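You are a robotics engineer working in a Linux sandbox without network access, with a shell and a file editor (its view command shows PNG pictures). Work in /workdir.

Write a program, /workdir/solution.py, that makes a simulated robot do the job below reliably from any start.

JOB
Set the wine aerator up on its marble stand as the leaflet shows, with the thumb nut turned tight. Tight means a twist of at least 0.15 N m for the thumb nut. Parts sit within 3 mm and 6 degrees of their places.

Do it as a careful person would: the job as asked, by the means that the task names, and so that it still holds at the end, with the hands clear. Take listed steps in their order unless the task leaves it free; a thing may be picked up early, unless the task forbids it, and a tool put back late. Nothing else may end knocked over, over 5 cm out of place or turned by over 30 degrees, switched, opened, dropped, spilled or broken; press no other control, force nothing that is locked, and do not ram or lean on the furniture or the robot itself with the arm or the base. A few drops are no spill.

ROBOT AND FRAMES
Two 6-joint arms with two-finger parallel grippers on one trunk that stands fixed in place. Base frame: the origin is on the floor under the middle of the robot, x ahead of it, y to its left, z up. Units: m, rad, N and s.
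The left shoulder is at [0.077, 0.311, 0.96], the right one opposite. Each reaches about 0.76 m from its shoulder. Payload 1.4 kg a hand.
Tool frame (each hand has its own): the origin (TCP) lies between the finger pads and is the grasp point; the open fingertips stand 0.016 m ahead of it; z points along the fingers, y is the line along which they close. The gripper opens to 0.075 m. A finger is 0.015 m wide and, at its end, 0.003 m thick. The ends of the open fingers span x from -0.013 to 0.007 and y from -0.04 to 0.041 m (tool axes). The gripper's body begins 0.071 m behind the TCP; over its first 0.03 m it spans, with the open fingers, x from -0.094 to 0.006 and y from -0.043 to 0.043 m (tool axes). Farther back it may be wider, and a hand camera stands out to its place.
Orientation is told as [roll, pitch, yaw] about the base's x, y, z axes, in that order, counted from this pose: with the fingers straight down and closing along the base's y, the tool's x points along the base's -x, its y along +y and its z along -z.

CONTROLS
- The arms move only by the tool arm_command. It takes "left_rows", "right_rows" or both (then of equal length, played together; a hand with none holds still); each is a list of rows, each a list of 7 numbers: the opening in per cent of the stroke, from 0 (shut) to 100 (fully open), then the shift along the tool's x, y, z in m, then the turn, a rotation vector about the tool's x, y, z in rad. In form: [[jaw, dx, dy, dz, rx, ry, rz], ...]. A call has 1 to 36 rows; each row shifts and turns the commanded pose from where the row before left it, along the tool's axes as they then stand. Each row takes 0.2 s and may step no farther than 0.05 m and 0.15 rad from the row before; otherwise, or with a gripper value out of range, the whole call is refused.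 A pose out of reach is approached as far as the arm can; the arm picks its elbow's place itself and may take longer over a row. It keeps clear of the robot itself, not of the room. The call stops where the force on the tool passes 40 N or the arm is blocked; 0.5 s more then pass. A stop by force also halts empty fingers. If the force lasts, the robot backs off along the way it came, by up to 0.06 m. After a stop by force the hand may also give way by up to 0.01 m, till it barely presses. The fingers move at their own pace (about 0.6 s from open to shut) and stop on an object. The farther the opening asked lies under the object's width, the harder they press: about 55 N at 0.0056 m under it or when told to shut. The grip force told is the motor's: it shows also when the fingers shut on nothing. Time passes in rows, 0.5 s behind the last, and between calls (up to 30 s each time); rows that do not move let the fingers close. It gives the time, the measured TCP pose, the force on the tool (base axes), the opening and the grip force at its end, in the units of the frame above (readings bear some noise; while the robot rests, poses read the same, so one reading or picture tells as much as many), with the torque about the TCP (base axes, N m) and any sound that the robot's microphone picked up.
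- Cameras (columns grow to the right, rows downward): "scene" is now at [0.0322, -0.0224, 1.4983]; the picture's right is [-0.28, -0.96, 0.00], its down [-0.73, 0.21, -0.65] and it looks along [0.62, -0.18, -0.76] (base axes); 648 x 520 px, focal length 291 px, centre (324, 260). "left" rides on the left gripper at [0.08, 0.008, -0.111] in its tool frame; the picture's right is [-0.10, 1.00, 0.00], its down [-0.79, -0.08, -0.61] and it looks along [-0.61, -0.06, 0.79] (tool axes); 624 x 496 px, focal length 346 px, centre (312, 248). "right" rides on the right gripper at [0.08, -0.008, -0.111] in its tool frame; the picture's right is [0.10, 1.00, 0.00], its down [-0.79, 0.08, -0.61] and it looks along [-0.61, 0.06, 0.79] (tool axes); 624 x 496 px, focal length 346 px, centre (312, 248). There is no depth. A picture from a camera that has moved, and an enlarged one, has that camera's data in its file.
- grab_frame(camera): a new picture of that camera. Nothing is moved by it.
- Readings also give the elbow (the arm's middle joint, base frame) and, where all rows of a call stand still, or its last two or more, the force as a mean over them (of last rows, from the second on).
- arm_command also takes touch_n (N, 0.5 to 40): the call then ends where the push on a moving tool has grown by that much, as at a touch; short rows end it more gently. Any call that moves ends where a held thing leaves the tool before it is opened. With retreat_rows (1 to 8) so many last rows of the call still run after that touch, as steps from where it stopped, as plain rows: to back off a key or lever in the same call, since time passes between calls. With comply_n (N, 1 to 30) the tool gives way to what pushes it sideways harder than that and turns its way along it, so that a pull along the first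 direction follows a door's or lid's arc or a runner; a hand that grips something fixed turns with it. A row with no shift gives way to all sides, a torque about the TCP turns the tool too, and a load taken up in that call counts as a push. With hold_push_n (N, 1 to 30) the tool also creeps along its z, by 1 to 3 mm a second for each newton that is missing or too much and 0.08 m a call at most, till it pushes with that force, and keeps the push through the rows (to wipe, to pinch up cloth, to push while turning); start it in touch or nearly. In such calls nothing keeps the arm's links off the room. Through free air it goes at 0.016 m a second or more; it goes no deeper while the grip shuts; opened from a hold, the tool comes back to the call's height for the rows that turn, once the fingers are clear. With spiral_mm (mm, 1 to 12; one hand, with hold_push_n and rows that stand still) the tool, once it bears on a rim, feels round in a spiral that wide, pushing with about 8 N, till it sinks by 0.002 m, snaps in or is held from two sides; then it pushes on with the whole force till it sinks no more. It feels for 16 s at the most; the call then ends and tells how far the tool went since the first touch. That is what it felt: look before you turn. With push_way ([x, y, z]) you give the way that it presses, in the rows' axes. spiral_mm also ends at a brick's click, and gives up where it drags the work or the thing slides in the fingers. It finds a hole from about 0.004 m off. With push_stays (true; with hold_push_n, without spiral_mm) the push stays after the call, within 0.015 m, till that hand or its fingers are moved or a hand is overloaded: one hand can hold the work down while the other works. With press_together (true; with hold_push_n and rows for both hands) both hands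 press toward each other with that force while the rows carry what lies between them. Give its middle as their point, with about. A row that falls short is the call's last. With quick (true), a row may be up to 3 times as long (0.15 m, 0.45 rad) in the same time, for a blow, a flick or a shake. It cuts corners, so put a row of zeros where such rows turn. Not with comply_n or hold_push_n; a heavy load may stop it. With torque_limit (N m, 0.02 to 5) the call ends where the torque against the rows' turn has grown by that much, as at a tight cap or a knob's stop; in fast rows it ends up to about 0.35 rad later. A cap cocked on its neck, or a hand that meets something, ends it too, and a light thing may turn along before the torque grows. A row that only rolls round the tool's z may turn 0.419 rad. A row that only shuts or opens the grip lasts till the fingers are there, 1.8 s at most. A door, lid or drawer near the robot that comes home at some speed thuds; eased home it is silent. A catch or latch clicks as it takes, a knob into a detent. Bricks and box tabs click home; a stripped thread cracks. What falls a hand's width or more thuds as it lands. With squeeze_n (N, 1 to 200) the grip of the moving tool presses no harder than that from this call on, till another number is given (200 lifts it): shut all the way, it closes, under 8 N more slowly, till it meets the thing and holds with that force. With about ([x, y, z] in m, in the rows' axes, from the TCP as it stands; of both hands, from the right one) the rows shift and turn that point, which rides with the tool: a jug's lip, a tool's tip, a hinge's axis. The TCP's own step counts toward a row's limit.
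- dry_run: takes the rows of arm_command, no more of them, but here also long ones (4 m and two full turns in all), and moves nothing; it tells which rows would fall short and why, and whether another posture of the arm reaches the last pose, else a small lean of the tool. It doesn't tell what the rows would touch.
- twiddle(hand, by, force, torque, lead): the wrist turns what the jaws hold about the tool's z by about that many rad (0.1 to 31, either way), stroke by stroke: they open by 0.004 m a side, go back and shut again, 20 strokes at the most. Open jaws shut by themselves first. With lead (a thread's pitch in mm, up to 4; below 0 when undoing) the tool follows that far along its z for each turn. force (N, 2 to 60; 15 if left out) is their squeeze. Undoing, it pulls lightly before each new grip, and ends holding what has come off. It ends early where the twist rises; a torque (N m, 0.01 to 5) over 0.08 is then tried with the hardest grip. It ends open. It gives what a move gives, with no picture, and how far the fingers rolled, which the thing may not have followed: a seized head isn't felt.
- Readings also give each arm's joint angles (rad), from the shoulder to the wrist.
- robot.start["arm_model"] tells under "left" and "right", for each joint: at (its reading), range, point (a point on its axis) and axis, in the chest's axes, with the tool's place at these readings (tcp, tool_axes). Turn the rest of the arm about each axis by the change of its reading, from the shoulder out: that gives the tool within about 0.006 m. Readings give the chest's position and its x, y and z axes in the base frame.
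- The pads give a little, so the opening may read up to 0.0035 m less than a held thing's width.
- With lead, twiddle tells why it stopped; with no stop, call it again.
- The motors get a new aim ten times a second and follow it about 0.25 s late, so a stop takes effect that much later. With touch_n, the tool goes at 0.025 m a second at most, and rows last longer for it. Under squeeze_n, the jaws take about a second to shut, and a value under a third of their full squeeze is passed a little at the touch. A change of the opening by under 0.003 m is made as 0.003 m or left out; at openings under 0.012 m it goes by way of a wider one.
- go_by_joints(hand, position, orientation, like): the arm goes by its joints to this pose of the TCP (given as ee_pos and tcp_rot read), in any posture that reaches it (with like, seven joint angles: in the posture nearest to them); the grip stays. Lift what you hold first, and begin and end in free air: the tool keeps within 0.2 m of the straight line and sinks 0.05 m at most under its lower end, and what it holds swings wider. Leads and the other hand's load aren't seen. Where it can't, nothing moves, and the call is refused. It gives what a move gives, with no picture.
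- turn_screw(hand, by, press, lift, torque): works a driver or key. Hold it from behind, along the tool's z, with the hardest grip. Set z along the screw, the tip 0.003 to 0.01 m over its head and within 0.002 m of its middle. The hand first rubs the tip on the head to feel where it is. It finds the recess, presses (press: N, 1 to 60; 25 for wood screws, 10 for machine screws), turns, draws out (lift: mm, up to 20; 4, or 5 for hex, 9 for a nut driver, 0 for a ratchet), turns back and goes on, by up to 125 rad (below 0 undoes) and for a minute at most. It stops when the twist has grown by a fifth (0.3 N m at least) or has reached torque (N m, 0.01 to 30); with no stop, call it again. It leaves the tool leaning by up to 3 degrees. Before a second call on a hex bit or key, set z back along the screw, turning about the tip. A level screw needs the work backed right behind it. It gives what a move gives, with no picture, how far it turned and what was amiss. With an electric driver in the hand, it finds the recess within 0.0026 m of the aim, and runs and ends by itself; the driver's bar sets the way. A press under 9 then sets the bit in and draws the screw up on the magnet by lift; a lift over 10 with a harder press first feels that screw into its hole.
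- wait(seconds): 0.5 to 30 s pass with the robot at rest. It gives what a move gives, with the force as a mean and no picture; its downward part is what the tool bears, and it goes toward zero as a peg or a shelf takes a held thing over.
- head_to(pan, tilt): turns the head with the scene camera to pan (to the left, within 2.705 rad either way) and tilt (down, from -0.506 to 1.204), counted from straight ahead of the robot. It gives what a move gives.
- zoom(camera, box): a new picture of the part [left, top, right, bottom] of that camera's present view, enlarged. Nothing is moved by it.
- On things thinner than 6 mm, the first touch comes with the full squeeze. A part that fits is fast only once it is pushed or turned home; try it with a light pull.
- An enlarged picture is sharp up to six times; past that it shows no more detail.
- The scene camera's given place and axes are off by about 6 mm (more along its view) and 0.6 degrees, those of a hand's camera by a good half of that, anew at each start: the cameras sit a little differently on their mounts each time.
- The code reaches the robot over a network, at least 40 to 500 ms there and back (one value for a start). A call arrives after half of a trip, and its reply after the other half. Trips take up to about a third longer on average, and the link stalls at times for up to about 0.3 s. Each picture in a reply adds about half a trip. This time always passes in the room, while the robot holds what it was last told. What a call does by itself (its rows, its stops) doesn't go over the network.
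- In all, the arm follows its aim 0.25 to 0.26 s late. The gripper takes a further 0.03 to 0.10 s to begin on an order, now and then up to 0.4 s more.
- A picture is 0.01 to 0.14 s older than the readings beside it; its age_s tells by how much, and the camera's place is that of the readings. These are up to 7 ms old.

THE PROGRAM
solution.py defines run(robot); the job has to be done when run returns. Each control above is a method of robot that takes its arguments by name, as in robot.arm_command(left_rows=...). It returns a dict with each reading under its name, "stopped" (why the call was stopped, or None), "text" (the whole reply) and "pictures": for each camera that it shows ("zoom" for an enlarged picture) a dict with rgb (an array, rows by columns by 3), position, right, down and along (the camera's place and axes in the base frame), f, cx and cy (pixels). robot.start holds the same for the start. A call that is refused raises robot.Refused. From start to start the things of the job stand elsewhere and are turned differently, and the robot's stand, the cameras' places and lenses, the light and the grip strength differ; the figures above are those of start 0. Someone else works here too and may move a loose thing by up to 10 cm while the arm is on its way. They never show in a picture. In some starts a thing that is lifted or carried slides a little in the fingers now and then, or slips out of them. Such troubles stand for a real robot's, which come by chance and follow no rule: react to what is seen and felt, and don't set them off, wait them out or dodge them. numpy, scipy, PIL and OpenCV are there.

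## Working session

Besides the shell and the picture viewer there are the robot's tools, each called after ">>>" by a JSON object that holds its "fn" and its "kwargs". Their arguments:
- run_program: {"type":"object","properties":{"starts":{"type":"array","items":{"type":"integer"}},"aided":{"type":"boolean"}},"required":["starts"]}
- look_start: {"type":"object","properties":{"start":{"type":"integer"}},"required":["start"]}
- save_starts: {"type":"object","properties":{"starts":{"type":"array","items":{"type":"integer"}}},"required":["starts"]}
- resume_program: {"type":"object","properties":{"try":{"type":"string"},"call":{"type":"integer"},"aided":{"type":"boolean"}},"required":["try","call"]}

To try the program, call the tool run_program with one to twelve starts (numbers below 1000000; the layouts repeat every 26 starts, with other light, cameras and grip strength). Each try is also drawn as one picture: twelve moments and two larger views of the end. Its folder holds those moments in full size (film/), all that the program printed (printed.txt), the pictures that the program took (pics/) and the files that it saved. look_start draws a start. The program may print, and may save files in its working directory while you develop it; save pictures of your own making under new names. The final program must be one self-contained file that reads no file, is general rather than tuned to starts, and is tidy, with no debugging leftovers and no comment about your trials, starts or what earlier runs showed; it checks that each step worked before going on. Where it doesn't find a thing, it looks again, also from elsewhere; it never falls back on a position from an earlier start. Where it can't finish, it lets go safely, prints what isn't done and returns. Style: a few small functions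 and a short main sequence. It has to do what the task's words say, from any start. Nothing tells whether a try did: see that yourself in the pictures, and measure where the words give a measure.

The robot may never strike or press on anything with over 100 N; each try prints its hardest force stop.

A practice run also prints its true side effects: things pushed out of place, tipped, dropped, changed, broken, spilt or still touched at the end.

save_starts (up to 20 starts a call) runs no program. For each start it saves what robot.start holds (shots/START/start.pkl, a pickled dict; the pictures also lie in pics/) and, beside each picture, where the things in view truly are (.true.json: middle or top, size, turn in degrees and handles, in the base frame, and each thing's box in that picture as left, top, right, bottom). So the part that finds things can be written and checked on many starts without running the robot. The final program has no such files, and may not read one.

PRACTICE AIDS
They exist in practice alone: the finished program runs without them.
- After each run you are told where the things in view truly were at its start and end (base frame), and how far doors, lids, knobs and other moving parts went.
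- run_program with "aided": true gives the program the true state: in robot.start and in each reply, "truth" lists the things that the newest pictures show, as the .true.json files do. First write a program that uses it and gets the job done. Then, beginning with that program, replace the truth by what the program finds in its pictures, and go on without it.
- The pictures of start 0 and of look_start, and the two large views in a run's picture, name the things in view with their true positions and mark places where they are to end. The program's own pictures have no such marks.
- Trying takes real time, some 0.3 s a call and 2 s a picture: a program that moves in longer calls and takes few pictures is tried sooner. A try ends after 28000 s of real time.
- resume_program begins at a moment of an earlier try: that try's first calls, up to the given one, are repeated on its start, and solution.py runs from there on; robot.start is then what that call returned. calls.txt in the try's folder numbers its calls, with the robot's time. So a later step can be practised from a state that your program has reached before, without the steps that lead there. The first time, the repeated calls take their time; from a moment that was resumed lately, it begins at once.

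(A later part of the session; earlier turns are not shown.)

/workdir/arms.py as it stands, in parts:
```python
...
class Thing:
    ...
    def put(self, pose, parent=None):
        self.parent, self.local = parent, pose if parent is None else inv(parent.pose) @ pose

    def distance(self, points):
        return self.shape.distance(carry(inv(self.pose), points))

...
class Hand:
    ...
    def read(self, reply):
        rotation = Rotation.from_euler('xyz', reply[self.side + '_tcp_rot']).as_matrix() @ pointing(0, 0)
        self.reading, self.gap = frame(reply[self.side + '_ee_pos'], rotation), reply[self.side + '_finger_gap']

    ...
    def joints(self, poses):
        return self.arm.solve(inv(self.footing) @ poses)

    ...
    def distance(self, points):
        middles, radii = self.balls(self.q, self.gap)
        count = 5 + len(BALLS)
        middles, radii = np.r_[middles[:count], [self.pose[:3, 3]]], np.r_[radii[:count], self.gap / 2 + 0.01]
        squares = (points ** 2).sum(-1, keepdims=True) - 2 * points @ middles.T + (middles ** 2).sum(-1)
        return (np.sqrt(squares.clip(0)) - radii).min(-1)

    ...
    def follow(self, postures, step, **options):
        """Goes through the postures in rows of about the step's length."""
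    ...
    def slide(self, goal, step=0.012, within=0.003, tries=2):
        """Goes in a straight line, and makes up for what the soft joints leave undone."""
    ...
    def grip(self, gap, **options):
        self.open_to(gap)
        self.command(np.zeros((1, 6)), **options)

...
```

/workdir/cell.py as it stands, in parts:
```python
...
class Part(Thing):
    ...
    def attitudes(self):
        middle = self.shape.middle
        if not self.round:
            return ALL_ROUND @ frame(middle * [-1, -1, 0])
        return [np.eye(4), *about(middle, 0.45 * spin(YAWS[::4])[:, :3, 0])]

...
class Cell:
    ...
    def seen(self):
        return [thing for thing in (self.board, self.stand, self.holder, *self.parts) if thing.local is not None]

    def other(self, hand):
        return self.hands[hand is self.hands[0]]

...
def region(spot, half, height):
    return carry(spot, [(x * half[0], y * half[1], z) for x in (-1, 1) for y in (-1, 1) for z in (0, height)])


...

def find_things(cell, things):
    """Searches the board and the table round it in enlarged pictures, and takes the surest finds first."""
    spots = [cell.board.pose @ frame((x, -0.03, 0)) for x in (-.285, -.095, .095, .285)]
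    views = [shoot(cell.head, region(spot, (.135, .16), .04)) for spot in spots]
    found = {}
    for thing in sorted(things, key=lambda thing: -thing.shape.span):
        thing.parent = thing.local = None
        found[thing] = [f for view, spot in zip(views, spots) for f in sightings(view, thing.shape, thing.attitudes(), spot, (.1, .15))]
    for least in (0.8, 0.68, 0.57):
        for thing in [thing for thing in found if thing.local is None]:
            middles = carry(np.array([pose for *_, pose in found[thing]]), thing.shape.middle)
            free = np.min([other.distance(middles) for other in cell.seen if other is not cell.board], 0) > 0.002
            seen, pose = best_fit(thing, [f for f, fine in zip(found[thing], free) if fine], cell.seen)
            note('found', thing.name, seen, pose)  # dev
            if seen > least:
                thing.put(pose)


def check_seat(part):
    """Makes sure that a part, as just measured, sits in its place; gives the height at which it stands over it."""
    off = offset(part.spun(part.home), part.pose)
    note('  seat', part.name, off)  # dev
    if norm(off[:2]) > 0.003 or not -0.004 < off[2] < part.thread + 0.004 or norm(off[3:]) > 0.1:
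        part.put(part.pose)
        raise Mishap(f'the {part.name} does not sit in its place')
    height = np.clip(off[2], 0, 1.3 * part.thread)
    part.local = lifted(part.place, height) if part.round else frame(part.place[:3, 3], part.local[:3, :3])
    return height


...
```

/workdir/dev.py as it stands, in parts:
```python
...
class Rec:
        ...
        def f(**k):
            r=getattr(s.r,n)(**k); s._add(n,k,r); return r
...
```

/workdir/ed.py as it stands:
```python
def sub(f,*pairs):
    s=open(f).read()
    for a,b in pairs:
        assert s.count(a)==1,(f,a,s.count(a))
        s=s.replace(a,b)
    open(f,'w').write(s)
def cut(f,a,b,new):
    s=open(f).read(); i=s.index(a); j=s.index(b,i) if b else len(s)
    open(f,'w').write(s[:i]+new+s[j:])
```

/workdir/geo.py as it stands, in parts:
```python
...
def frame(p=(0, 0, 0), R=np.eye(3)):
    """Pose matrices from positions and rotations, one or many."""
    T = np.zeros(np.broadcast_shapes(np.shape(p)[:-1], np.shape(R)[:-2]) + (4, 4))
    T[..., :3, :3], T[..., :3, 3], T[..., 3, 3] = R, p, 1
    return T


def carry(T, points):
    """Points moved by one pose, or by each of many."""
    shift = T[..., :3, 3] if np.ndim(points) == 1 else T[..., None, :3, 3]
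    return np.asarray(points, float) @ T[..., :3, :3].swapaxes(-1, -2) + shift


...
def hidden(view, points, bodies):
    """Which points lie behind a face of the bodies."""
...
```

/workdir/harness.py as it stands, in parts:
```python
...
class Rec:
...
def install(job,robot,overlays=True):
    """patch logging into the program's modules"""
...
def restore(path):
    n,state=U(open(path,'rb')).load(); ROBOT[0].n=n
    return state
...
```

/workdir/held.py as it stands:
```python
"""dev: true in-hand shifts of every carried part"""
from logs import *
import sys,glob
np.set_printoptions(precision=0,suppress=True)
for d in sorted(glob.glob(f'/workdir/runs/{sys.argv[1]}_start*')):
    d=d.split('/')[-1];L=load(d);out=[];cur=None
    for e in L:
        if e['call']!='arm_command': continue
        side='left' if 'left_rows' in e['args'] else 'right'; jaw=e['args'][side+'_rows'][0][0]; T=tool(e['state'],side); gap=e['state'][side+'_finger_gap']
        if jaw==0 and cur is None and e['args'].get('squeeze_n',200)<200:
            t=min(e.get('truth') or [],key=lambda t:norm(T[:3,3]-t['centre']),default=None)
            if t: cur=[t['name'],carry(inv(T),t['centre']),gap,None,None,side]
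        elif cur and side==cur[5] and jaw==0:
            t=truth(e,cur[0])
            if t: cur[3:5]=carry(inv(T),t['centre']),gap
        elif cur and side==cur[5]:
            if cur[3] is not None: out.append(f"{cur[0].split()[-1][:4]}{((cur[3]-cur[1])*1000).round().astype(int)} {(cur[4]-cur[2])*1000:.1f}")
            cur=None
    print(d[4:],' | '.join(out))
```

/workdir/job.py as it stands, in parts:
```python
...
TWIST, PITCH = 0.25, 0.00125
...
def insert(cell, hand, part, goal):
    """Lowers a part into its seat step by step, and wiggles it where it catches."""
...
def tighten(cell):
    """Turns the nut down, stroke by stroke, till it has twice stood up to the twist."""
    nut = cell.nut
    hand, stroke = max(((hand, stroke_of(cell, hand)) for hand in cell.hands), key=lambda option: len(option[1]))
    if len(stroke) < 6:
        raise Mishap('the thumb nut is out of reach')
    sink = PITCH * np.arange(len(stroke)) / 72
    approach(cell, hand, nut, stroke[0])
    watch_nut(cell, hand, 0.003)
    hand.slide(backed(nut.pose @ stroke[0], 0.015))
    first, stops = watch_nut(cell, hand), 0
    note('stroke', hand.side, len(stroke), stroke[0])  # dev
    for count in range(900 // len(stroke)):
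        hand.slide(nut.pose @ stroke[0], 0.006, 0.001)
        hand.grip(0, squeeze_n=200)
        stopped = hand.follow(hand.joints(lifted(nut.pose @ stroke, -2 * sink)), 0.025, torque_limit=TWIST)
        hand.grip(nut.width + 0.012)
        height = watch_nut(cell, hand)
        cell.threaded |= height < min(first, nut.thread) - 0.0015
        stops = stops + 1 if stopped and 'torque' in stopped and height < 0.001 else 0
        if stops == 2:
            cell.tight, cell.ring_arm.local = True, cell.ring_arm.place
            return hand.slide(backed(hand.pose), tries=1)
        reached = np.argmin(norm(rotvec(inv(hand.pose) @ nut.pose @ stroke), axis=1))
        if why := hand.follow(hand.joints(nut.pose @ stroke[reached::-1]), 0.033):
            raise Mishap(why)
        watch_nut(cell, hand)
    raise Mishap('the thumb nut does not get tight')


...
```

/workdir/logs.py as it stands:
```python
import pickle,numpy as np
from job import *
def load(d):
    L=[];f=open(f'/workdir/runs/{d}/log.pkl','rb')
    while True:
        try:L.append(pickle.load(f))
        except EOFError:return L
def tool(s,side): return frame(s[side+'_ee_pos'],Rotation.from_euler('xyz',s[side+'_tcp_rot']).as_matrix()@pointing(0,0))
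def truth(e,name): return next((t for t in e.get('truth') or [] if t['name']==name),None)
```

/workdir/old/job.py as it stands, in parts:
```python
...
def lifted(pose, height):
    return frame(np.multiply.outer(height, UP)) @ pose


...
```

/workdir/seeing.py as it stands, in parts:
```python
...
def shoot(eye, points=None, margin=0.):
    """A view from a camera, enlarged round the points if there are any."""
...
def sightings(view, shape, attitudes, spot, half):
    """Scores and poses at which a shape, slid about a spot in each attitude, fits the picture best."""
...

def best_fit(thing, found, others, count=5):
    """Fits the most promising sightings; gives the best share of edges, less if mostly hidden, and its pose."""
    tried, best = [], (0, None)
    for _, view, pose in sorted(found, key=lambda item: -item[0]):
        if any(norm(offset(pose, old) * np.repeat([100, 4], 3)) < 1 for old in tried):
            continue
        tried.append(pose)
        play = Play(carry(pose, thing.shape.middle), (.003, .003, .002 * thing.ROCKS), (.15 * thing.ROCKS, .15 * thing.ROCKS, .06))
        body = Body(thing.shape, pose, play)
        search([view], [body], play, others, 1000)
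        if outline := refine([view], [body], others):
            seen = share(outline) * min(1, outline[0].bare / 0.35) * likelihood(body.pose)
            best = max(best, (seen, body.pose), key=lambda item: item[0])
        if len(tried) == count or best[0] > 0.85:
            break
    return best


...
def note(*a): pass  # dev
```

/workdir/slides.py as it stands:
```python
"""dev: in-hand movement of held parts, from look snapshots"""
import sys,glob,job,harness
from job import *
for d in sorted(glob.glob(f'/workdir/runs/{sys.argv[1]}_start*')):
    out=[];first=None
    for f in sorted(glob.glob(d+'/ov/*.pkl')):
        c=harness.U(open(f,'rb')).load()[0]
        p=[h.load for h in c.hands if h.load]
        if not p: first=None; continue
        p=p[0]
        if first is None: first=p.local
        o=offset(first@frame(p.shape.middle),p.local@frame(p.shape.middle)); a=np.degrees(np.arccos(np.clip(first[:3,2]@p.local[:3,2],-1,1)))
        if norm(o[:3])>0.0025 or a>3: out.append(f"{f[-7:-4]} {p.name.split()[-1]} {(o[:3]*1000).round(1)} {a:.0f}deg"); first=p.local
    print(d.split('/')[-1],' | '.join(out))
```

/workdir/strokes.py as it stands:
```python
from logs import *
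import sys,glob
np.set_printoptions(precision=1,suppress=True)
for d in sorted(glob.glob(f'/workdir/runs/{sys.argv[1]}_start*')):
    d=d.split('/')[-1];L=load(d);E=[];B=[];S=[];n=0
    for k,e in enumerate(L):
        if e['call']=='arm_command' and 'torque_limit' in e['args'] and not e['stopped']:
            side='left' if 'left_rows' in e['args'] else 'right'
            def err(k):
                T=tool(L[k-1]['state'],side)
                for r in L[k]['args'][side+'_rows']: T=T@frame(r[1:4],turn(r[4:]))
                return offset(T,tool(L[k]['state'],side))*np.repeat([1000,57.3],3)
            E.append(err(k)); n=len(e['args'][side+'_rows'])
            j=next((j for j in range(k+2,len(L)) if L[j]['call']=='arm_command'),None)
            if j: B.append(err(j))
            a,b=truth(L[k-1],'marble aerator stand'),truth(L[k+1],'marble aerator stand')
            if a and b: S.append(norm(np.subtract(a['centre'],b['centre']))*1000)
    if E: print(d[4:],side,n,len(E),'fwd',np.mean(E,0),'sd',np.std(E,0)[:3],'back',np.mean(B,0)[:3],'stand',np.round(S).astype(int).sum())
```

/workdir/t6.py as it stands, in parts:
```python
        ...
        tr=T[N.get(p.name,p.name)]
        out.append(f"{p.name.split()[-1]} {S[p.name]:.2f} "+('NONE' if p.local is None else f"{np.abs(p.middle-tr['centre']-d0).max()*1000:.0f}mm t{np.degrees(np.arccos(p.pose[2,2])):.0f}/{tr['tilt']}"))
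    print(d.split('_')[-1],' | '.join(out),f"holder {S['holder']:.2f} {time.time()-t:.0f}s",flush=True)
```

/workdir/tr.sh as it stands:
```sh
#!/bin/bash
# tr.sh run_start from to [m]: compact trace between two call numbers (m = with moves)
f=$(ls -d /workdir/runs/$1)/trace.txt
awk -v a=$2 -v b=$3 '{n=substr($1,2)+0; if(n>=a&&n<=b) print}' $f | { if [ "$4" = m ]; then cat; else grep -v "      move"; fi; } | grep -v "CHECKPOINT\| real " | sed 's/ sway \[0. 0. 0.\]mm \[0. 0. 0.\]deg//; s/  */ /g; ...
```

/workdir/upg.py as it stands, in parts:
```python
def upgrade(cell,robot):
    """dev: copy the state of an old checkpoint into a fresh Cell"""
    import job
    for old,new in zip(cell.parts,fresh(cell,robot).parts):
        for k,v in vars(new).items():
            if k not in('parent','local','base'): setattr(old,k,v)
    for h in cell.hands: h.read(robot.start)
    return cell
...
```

View /workdir/tmp/m.png

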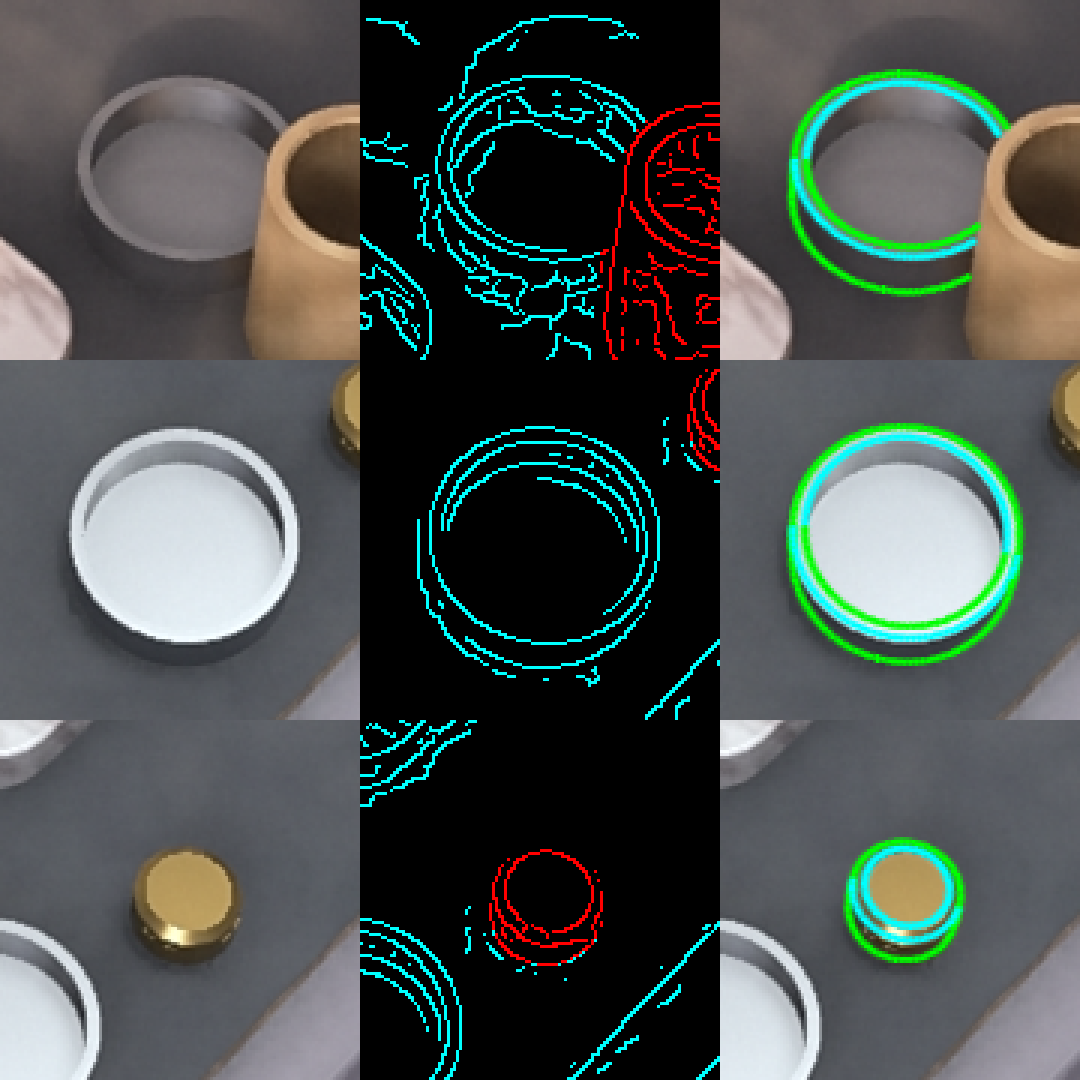

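```bash
cd /workdir && cat > tmp/d2.py <<'E'
import sys; sys.path.insert(0,'/workdir')
import cell as C,seeing,numpy as np
from job import *
bf=C.best_fit
def best(thing,found,others,count=5):
    r=bf(thing,found,others,count)
    if thing.name=='drip cup': print(r[0],[(round(float(s),2),tuple((P[:2,3]*1000).astype(int).tolist()),int(np.degrees(np.arccos(P[2,2])))) for s,_,P in sorted(found,key=lambda f:-f[0])[:12]])
    return r
C.best_fit=best
sys.argv=['','018_start11']
exec(open('/workdir/t6.py').read())
E
OPENBLAS_NUM_THREADS=1 python tmp/d2.py
```

```text
0.613395239606424 [(0.88, (378, -17), 0), (0.78, (384, -20), 25), (0.78, (487, -180), 0), (0.74, (383, -13), 25), (0.72, (493, -179), 25), (0.69, (381, -23), 25), (0.65, (377, -10), 25), (0.64, (362, -14), 25), (0.62, (390, -20), 25), (0.62, (531, -75), 0), (0.58, (490, -177), 25), (0.58, (486, -185), 25)]
0.6134304218073414 [(0.88, (378, -17), 0), (0.78, (384, -20), 25), (0.78, (487, -180), 0), (0.74, (383, -13), 25), (0.72, (493, -179), 25), (0.69, (381, -23), 25), (0.65, (377, -10), 25), (0.64, (362, -14), 25), (0.62, (390, -20), 25), (0.62, (531, -75), 0), (0.58, (490, -177), 25), (0.58, (486, -185), 25)]
0.24057612036145126 [(0.88, (378, -17), 0), (0.78, (384, -20), 25), (0.74, (383, -13), 25), (0.69, (381, -23), 25), (0.65, (377, -10), 25), (0.64, (362, -14), 25), (0.62, (390, -20), 25), (0.62, (531, -75), 0), (0.57, (535, -76), 25), (0.56, (361, -20), 25), (0.54, (532, -71), 25), (0.52, (385, -20), 0)]
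start11 cup 0.24 NONE | arm 0.93 1mm t1/0 | nut 0.71 2mm t1/0 | aerator 0.82 2mm t1/0 | sieve 0.80 2mm t0/0 holder 0.95 8s
```

```bash
cd /workdir && python - <<'E'
from ed import sub,cut
cut('cell.py','def find_things','def check_seat','''def in_the_open(cell, thing, view, found):
    """Those sightings of a thing in a view that lie neither in nor behind another one."""
    middles = carry(np.array([pose for *_, pose in found]), thing.shape.middle)
    free = np.min([other.distance(middles) for other in cell.seen if other is not cell.board], 0) > 0.002
    return [f for f, fine in zip(found, free & ~hidden(view, middles, cell.seen[1:])) if fine]


def find_things(cell, things):
    """Searches the board and the table round it in enlarged pictures, and takes the surest finds first."""
    spots = [cell.board.pose @ frame((x, -0.03, 0)) for x in (-.285, -.095, .095, .285)]
    views = [shoot(cell.head, region(spot, (.135, .16), .04)) for spot in spots]
    found = {thing: {view: sightings(view, thing.shape, thing.attitudes(), spot, (.1, .15)) for view, spot in zip(views, spots)}
             for thing in things}
    for thing in things:
        thing.parent = thing.local = None
    while found:
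        fits = {thing: best_fit(thing, [f for item in found[thing].items() for f in in_the_open(cell, thing, *item)], cell.seen)
                for thing in found}
        surest = max(fits, key=lambda thing: fits[thing][0])
        note('found', surest.name, *fits[surest])  # dev
        if fits[surest][0] < 0.57:
            return
        surest.put(fits[surest][1])
        del found[surest]


''')
sub('seeing.py',("others, count=5)","others, count=7)"))
sub('t6.py',("S[p.name]:.2f","S.get(p.name,0):.2f"),("S['holder']:.2f","S.get('holder',0):.2f"))
E
export OPENBLAS_NUM_THREADS=1; python t6.py '018_start1*' '016_*' > tmp/a.txt & python t6.py '018_start[2-9]*'; wait; cat tmp/a.txt
```

```text
start2 cup 0.94 1mm t0/0 | arm 0.84 1mm t1/0 | nut 0.65 2mm t22/0 | aerator 0.89 1mm t1/0 | sieve 0.90 1mm t0/0 holder 0.94 11s
start26 cup 0.92 1mm t0/0 | arm 0.94 1mm t0/0 | nut 0.80 1mm t1/0 | aerator 0.87 2mm t0/0 | sieve 0.91 1mm t0/0 holder 0.90 8s
start27 cup 0.93 1mm t0/0 | arm 0.91 1mm t1/0 | nut 0.68 6mm t3/41 | aerator 0.87 1mm t0/0 | sieve 0.72 2mm t28/28 holder 0.90 10s
start3 cup 0.94 1mm t0/0 | arm 0.90 1mm t0/0 | nut 0.73 1mm t1/0 | aerator 0.84 0mm t0/0 | sieve 0.93 0mm t0/0 holder 0.91 9s
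start5 cup 0.85 2mm t0/0 | arm 0.93 1mm t1/0 | nut 0.80 8mm t14/15 | aerator 0.86 1mm t0/0 | sieve 0.88 0mm t0/0 holder 0.89 9s
start6 cup 0.81 3mm t2/0 | arm 0.90 2mm t1/0 | nut 0.80 3mm t1/0 | aerator 0.92 2mm t0/0 | sieve 0.87 3mm t0/0 holder 0.91 9s
start7 cup 0.93 2mm t0/0 | arm 0.92 3mm t0/0 | nut 0.87 3mm t1/0 | aerator 0.92 2mm t0/0 | sieve 0.75 1mm t25/25 holder 0.92 8s
start8 cup 0.72 2mm t11/0 | arm 0.88 1mm t0/0 | nut 0.69 2mm t20/0 | aerator 0.89 1mm t0/0 | sieve 0.87 1mm t0/0 holder 0.43 9s
start9 cup 0.93 1mm t0/0 | arm 0.92 2mm t0/0 | nut 0.87 2mm t1/0 | aerator 0.81 1mm t0/0 | sieve 0.78 3mm t22/21 holder 0.91 9s
start0 cup 0.93 1mm t0/0 | arm 0.93 1mm t0/0 | nut 0.82 1mm t2/0 | aerator 0.91 2mm t0/0 | sieve 0.91 1mm t0/0 holder 0.92 8s
start1 cup 0.93 1mm t0/0 | arm 0.91 2mm t1/0 | nut 0.68 6mm t22/41 | aerator 0.87 1mm t2/0 | sieve 0.76 5mm t28/28 holder 0.91 11s
start2 cup 0.94 1mm t0/0 | arm 0.83 1mm t2/0 | nut 0.64 2mm t21/0 | aerator 0.87 1mm t1/0 | sieve 0.91 1mm t0/0 holder 0.94 11s
start4 cup 0.75 1mm t10/0 | arm 0.90 1mm t1/0 | nut 0.74 1mm t8/0 | aerator 0.91 0mm t0/0 | sieve 0.87 1mm t0/0 holder 0.93 10s
start10 cup 0.92 2mm t0/0 | arm 0.90 2mm t1/0 | nut 0.83 1mm t2/0 | aerator 0.90 2mm t0/0 | sieve 0.80 2mm t0/0 holder 0.93 9s
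start11 cup 0.87 151mm t3/0 | arm 0.93 1mm t1/0 | nut 0.70 2mm t1/0 | aerator 0.81 2mm t1/0 | sieve 0.80 2mm t0/0 holder 0.95 9s
start12 cup 0.92 1mm t0/0 | arm 0.93 1mm t1/0 | nut 0.70 0mm t1/0 | aerator 0.85 1mm t0/0 | sieve 0.86 1mm t0/0 holder 0.91 9s
```

```bash
cd /workdir && python - <<'E'
from ed import sub,cut
cut('cell.py','def in_the_open','def find_things','''def in_the_open(cell, thing, view, found):
    """Those sightings of a thing in a view that lie neither in nor wholly behind another one."""
    poses, others = np.array([pose for *_, pose in found]), [other for other in cell.seen if other is not cell.board]
    inside = np.min([other.distance(carry(poses, thing.shape.middle)) for other in others], 0) < 0.002
    points = carry(poses, thing.shape.points[::len(thing.shape.points) // 12])
    behind = hidden(view, points.reshape(-1, 3), others).reshape(len(poses), -1).mean(1) > 0.7
    return [f for f, covered in zip(found, inside | behind) if not covered]


''')
sub('cell.py',("""        surest = max(fits, key=lambda thing: fits[thing][0])
        note('found', surest.name, *fits[surest])  # dev
        if fits[surest][0] < 0.57:
""","""        surest = max(fits, key=lambda thing: (fits[thing][0] > 0.57) * fits[thing][0] * thing.shape.span)
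        note('found', surest.name, *fits[surest])  # dev
        if fits[surest][0] <= 0.57:
"""))
E
export OPENBLAS_NUM_THREADS=1; python t6.py '018_start1*' '016_*' > tmp/a.txt & python t6.py '018_start[2-9]*'; wait; cat tmp/a.txt
```

```text
start2 cup 0.94 1mm t0/0 | arm 0.83 1mm t1/0 | nut 0.61 2mm t22/0 | aerator 0.88 1mm t1/0 | sieve 0.90 1mm t0/0 holder 0.95 8s
start26 cup 0.92 1mm t0/0 | arm 0.94 1mm t0/0 | nut 0.81 1mm t1/0 | aerator 0.87 2mm t0/0 | sieve 0.91 1mm t0/0 holder 0.90 7s
start27 cup 0.93 1mm t0/0 | arm 0.91 1mm t1/0 | nut 0.68 6mm t3/41 | aerator 0.82 0mm t1/0 | sieve 0.72 2mm t28/28 holder 0.90 9s
start3 cup 0.94 1mm t0/0 | arm 0.91 1mm t0/0 | nut 0.72 1mm t1/0 | aerator 0.84 0mm t0/0 | sieve 0.93 0mm t0/0 holder 0.91 8s
start5 cup 0.85 2mm t0/0 | arm 0.93 1mm t1/0 | nut 0.80 8mm t14/15 | aerator 0.87 1mm t0/0 | sieve 0.88 0mm t0/0 holder 0.89 9s
start6 cup 0.80 3mm t2/0 | arm 0.90 2mm t1/0 | nut 0.80 3mm t1/0 | aerator 0.90 1mm t0/0 | sieve 0.87 3mm t0/0 holder 0.91 9s
start7 cup 0.93 2mm t0/0 | arm 0.93 3mm t0/0 | nut 0.86 3mm t1/0 | aerator 0.92 2mm t0/0 | sieve 0.75 1mm t25/25 holder 0.92 8s
start8 cup 0.72 2mm t11/0 | arm 0.89 1mm t0/0 | nut 0.68 1mm t1/0 | aerator 0.89 1mm t0/0 | sieve 0.87 1mm t0/0 holder 0.67 9s
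start9 cup 0.93 1mm t0/0 | arm 0.92 2mm t0/0 | nut 0.87 2mm t1/0 | aerator 0.81 1mm t0/0 | sieve 0.78 3mm t22/21 holder 0.91 8s
start0 cup 0.93 1mm t0/0 | arm 0.93 1mm t0/0 | nut 0.82 1mm t2/0 | aerator 0.91 2mm t0/0 | sieve 0.91 1mm t0/0 holder 0.92 8s
start1 cup 0.93 1mm t0/0 | arm 0.90 2mm t1/0 | nut 0.68 6mm t22/41 | aerator 0.86 1mm t2/0 | sieve 0.76 5mm t28/28 holder 0.91 8s
start2 cup 0.94 1mm t0/0 | arm 0.83 1mm t2/0 | nut 0.63 2mm t22/0 | aerator 0.87 1mm t1/0 | sieve 0.91 1mm t0/0 holder 0.94 7s
start4 cup 0.74 1mm t10/0 | arm 0.91 1mm t1/0 | nut 0.74 1mm t8/0 | aerator 0.91 0mm t0/0 | sieve 0.87 1mm t0/0 holder 0.93 8s
start10 cup 0.92 2mm t0/0 | arm 0.90 2mm t1/0 | nut 0.84 1mm t2/0 | aerator 0.91 2mm t0/0 | sieve 0.81 3mm t1/0 holder 0.93 8s
start11 cup 0.77 1mm t0/0 | arm 0.93 1mm t1/0 | nut 0.71 2mm t1/0 | aerator 0.82 2mm t1/0 | sieve 0.80 2mm t0/0 holder 0.95 9s
start12 cup 0.93 1mm t0/0 | arm 0.92 1mm t1/0 | nut 0.70 0mm t1/0 | aerator 0.84 1mm t0/0 | sieve 0.86 1mm t0/0 holder 0.91 8s
```

```bash
cd /workdir && python - <<'E'
from ed import sub,cut
sub('job.py',("""        hand.slide(nut.pose @ stroke[0], 0.006, 0.001)
        hand.grip(0, squeeze_n=200)
        stopped = hand.follow(hand.joints(lifted(nut.pose @ stroke, -2 * sink)), 0.025, torque_limit=TWIST)
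""","""        for run_up in stroke[2], stroke[4]:
            hand.follow(hand.joints(nut.pose @ run_up[None]), 0.025)
        hand.grip(0, squeeze_n=200)
        stopped = hand.follow(hand.joints(lifted(nut.pose @ stroke[5:], -2 * sink[1:-4])), 0.025, torque_limit=TWIST)
"""),("""    note('stroke', hand.side, len(stroke), stroke[0])  # dev
""","""    note('stroke', hand.side, len(stroke), stroke[0])  # dev
    hand.slide(nut.pose @ stroke[0], 0.006)
"""))
E
cat > solution.py <<'E'
import sys; sys.path.insert(0,'/workdir')
import job, harness, traceback, upg
from job import *
from harness import note
def run(robot):
    robot=harness.Rec(robot); harness.install(job,robot)
    try:
        cell=upg.upgrade(harness.restore('/workdir/runs/018_start3/ck_138.pkl')[0],robot)
        tighten(cell)
    except Exception: harness.note(traceback.format_exc()); print(traceback.format_exc()[-300:])
E
```

```text
(no output)
```

>>> {"fn": "resume_program", "kwargs": {"try": "018_start3", "call": 138, "aided": true}}

```text
start 3: the program ran to its end; ended at 623 s after 188 calls; force stops 0; side effects: none; picture: runs/019_start3/film.png
truly, at the start (base frame, m): marble aerator stand middle [0.505, -0.073, 0.88], turned -90.0 degrees; drip cup middle [0.409, 0.016, 0.778], turned -96.0 degrees; ring arm middle [0.491, 0.11, 0.779], turned 96.0 degrees; wine aerator middle [0.498, -0.226, 0.819], turned 175.0 degrees; sediment sieve middle [0.387, -0.108, 0.781], turned -95.0 degrees; thumb nut middle [0.415, 0.137, 0.778], turned -90.0 degrees; black work board middle [0.465, -0.068, 0.796], turned -90.0 degrees
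truly, at the end (base frame, m): marble aerator stand middle [0.501, -0.071, 0.88], turned -88.0 degrees; drip cup middle [0.502, -0.096, 0.798], turned -107.0 degrees; ring arm middle [0.502, -0.065, 0.969], turned -88.0 degrees; wine aerator middle [0.499, -0.226, 0.819], turned 175.0 degrees; sediment sieve middle [0.387, -0.108, 0.781], turned -95.0 degrees; thumb nut middle [0.5, -0.021, 0.988], turned -127.0 degrees; black work board middle [0.465, -0.068, 0.796], turned -90.0 degrees; aerator leaflet middle [0.678, -0.01, 0.893], turned -90.0 degrees; screw cap middle [0.812, -0.026, 0.975], turned 90.0 degrees; screw cap middle [0.803, -0.026, 1.127], turned 90.0 degrees; foil capsule middle [0.834, -0.103, 1.051], turned 90.0 degrees; foil capsule middle [0.819, -0.179, 0.978], turned 90.0 degrees; screw cap middle [0.812, -0.179, 1.126], turned 90.0 degrees; middle table drawer middle [0.563, 0.0, 0.639], slid to 0.0 (shut 0.0, open 0.33); dip dish middle [0.67, -0.36, 0.78], turned -90.0 degrees
truly, parts that move: middle table drawer slides from 0 (shut) to 330 (open) mm: 0 at the start, 0 to 0 on the way, 0 at the end
```

```bash
cd /workdir && python strokes.py 019; ./tr.sh 019_start3 143 178 m | grep "move\|TRUE marble" | cut -c1-130; ./tr.sh 019_start3 300 330 m | grep "seat\|stop" | cut -c1-200
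```

```text
start3 right 18 21 fwd [-1.8  1.  -0.4  0.2  0.6  0.4] sd [0.7 0.5 0.5] back [ 1.8 -0.8  1.6] stand 6
[143] move right 3 d [-3. -2. 13.9]mm [0.8 0.1 -0.2]deg F [-5.5 -1.3 -2.2] T [0.06 0.02 0.03] gap 0.0501 
[144] move right 2 d [-0. 1.7 -0.6]mm [8.1 -0.4 6.]deg F [8.4 1.6 1.7] T [0.02 0.06 0.07] gap 0.0501 
[145] move right 2 d [-0.4 2.2 -1.1]mm [8.6 -0.8 6.3]deg F [1.9 -0.1 0.2] T [-0.05 0.01 0.03] gap 0.0501 
[146] move right 1 d [0. 0. 0.]mm [0. 0. 0.]deg F [5.2 1. 0.6] T [0.14 -0.02 0.09] gap 0.0267 
[147] move right 18 d [-3.7 16. 1.1]mm [79.4 -6.2 59.]deg F [-6.3 -7.8 -7.2] T [-0.04 -0.04 0.08] gap 0.0264 
[148] move right 1 d [0. 0. 0.]mm [0. 0. 0.]deg F [-4.8 -6.5 -2.] T [0.05 0.11 0.06] gap 0.0396 
[150] move right 16 d [6.8 -18.9 2.6]mm [-96.5 6.9 -71.4]deg F [-4.9 -0.3 -1.7] T [-0.01 -0.03 -0.06] gap 0.0396 
[152] move right 2 d [-0.8 4. -0.2]mm [7. -0.8 6.]deg F [8.9 1.7 1.2] T [0.04 0.05 0.1] gap 0.0396 
[153] move right 2 d [-1.9 1.2 -2.]mm [9.1 -0.4 6.1]deg F [7.4 1.9 1.9] T [-0.02 0.04 0.07] gap 0.0396 
[154] move right 1 d [0. 0. 0.]mm [0. 0. 0.]deg F [-2.7 -1.4 -0.1] T [0.1 0.01 0.13] gap 0.0267 
[155] move right 18 d [-4.4 14.1 2.9]mm [79.7 -5.9 59.]deg F [-7.3 -9.1 -2.4] T [0.18 -0.06 0.11] gap 0.0267 
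[156] move right 1 d [0. 0. 0.]mm [0. 0. 0.]deg F [2.4 4.1 1.1] T [0.05 0.08 0.03] gap 0.0396 
[158] move right 17 d [1.5 -19.8 3.]mm [-96.2 6.7 -70.8]deg F [-2.6 -0.3 -0.5] T [-0.1 -0.01 -0.04] gap 0.0396 
[160] move right 2 d [1. 4.7 3.6]mm [6.8 -0.8 6.4]deg F [10. 2.4 1.9] T [0.02 0.05 0.05] gap 0.0396 
[161] move right 2 d [-1.8 1.7 -2.]mm [9.1 -0.7 6.1]deg F [7.1 2.5 1.2] T [-0.02 0.01 0.05] gap 0.0396 
[162] move right 1 d [0. 0. 0.]mm [0. 0. 0.]deg F [-3.4 -0.8 0.5] T [-0.03 -0.12 0.12] gap 0.0267 
[163] move right 18 d [-5.2 14.1 0.8]mm [80.1 -6.1 59.]deg F [-5.9 -8.6 -5.] T [-0.05 0.09 0.12] gap 0.0267 
[164] move right 1 d [0. 0. 0.]mm [0. 0. 0.]deg F [-4.6 -6.8 -3.7] T [0.08 0.03 0.07] gap 0.0396 
[166] move right 16 d [5.9 -18.7 4.]mm [-96.5 6.9 -71.2]deg F [-9.8 -1.1 -2.7] T [-0.07 -0.05 -0.05] gap 0.0396 
[168] move right 2 d [-2.7 5.5 1.5]mm [7.2 -1. 6.1]deg F [9.5 2. 1.7] T [0.02 -0.01 0.09] gap 0.0396 
[169] move right 2 d [-2.6 0.3 -2.8]mm [8.9 -0.9 6.]deg F [7.1 2. 2.4] T [-0.02 0.06 0.08] gap 0.0396 
[170] move right 1 d [0. 0. 0.]mm [0. 0. 0.]deg F [7.5 3.1 0.8] T [0. 0.24 0.08] gap 0.027 
[171] move right 18 d [-3.2 14.2 1.3]mm [79.8 -5.8 59.]deg F [-5.1 -8.3 -6.9] T [-0.1 0. 0.11] gap 0.027 
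[172] move right 1 d [0. 0. 0.]mm [0. 0. 0.]deg F [-0.2 0.6 0.8] T [0.05 0.09 0.11] gap 0.0399 
[174] move right 16 d [4.6 -17.4 2.3]mm [-96.2 7. -70.9]deg F [-10.5 -2.4 -3.] T [-0.03 -0.05 -0.09] gap 0.0399 
[176] move right 2 d [0.7 5.7 2.1]mm [6.9 -0.8 5.8]deg F [4.7 0.5 0.2] T [0.05 0.03 0.06] gap 0.0399 
[177] move right 2 d [-2.1 -0.3 -1.3]mm [9.3 -0.6 6.4]deg F [9.1 2.3 2.] T [-0.01 0.02 0.09] gap 0.0399 
[178] move right 1 d [0. 0. 0.]mm [0. 0. 0.]deg F [1.4 0.7 0.3] T [0.03 -0.28 0.] gap 0.027 
[301] seat thumb nut [-0. -0.1 0.6]mm [0. -0. -0.]deg
[303] seat thumb nut [-0. -0. 0.6]mm [0. 0. 0.]deg
[309] seat thumb nut [0. -0.2 0.4]mm [0.1 -0. -0.]deg
[311] seat thumb nut [-0.1 0. 0.3]mm [0. 0. 0.]deg
[315] move right 18 d [-4.7 13. 1.7]mm [80.1 -5.7 58.6]deg F [3.1 7.5 3.7] T [-0.07 0.06 -0.11] gap 0.0267 stopped in row 18 (right hand): the torque grew by the amount a
[317] seat thumb nut [-0. -0.2 0.2]mm [0.1 0. 0.]deg
[319] seat thumb nut [-0.1 0. 0.1]mm [0. 0. 0.]deg
[323] move right 18 d [-2.8 12.9 1.4]mm [80.2 -5.9 58.4]deg F [-7. -2.6 -0.3] T [0.04 -0.2 -0.16] gap 0.0264 stopped in row 2 (right hand): the torque grew by the amount 
[325] seat thumb nut [-0. 0.1 0.]mm [0. 0. 0.]deg
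```

```bash
cd /workdir && python - <<'E'
from ed import sub
sub('job.py',("if len(stroke) < 6:","if len(stroke) < 10:"),("range(900 // len(stroke))","range(900 // (len(stroke) - 5))"))
E
cp stub.py solution.py
df -h /workdir | tail -1; du -sh runs
```

```text
/dev/vda        252G  3.7G   78G   5% /
2.2G	runs
```

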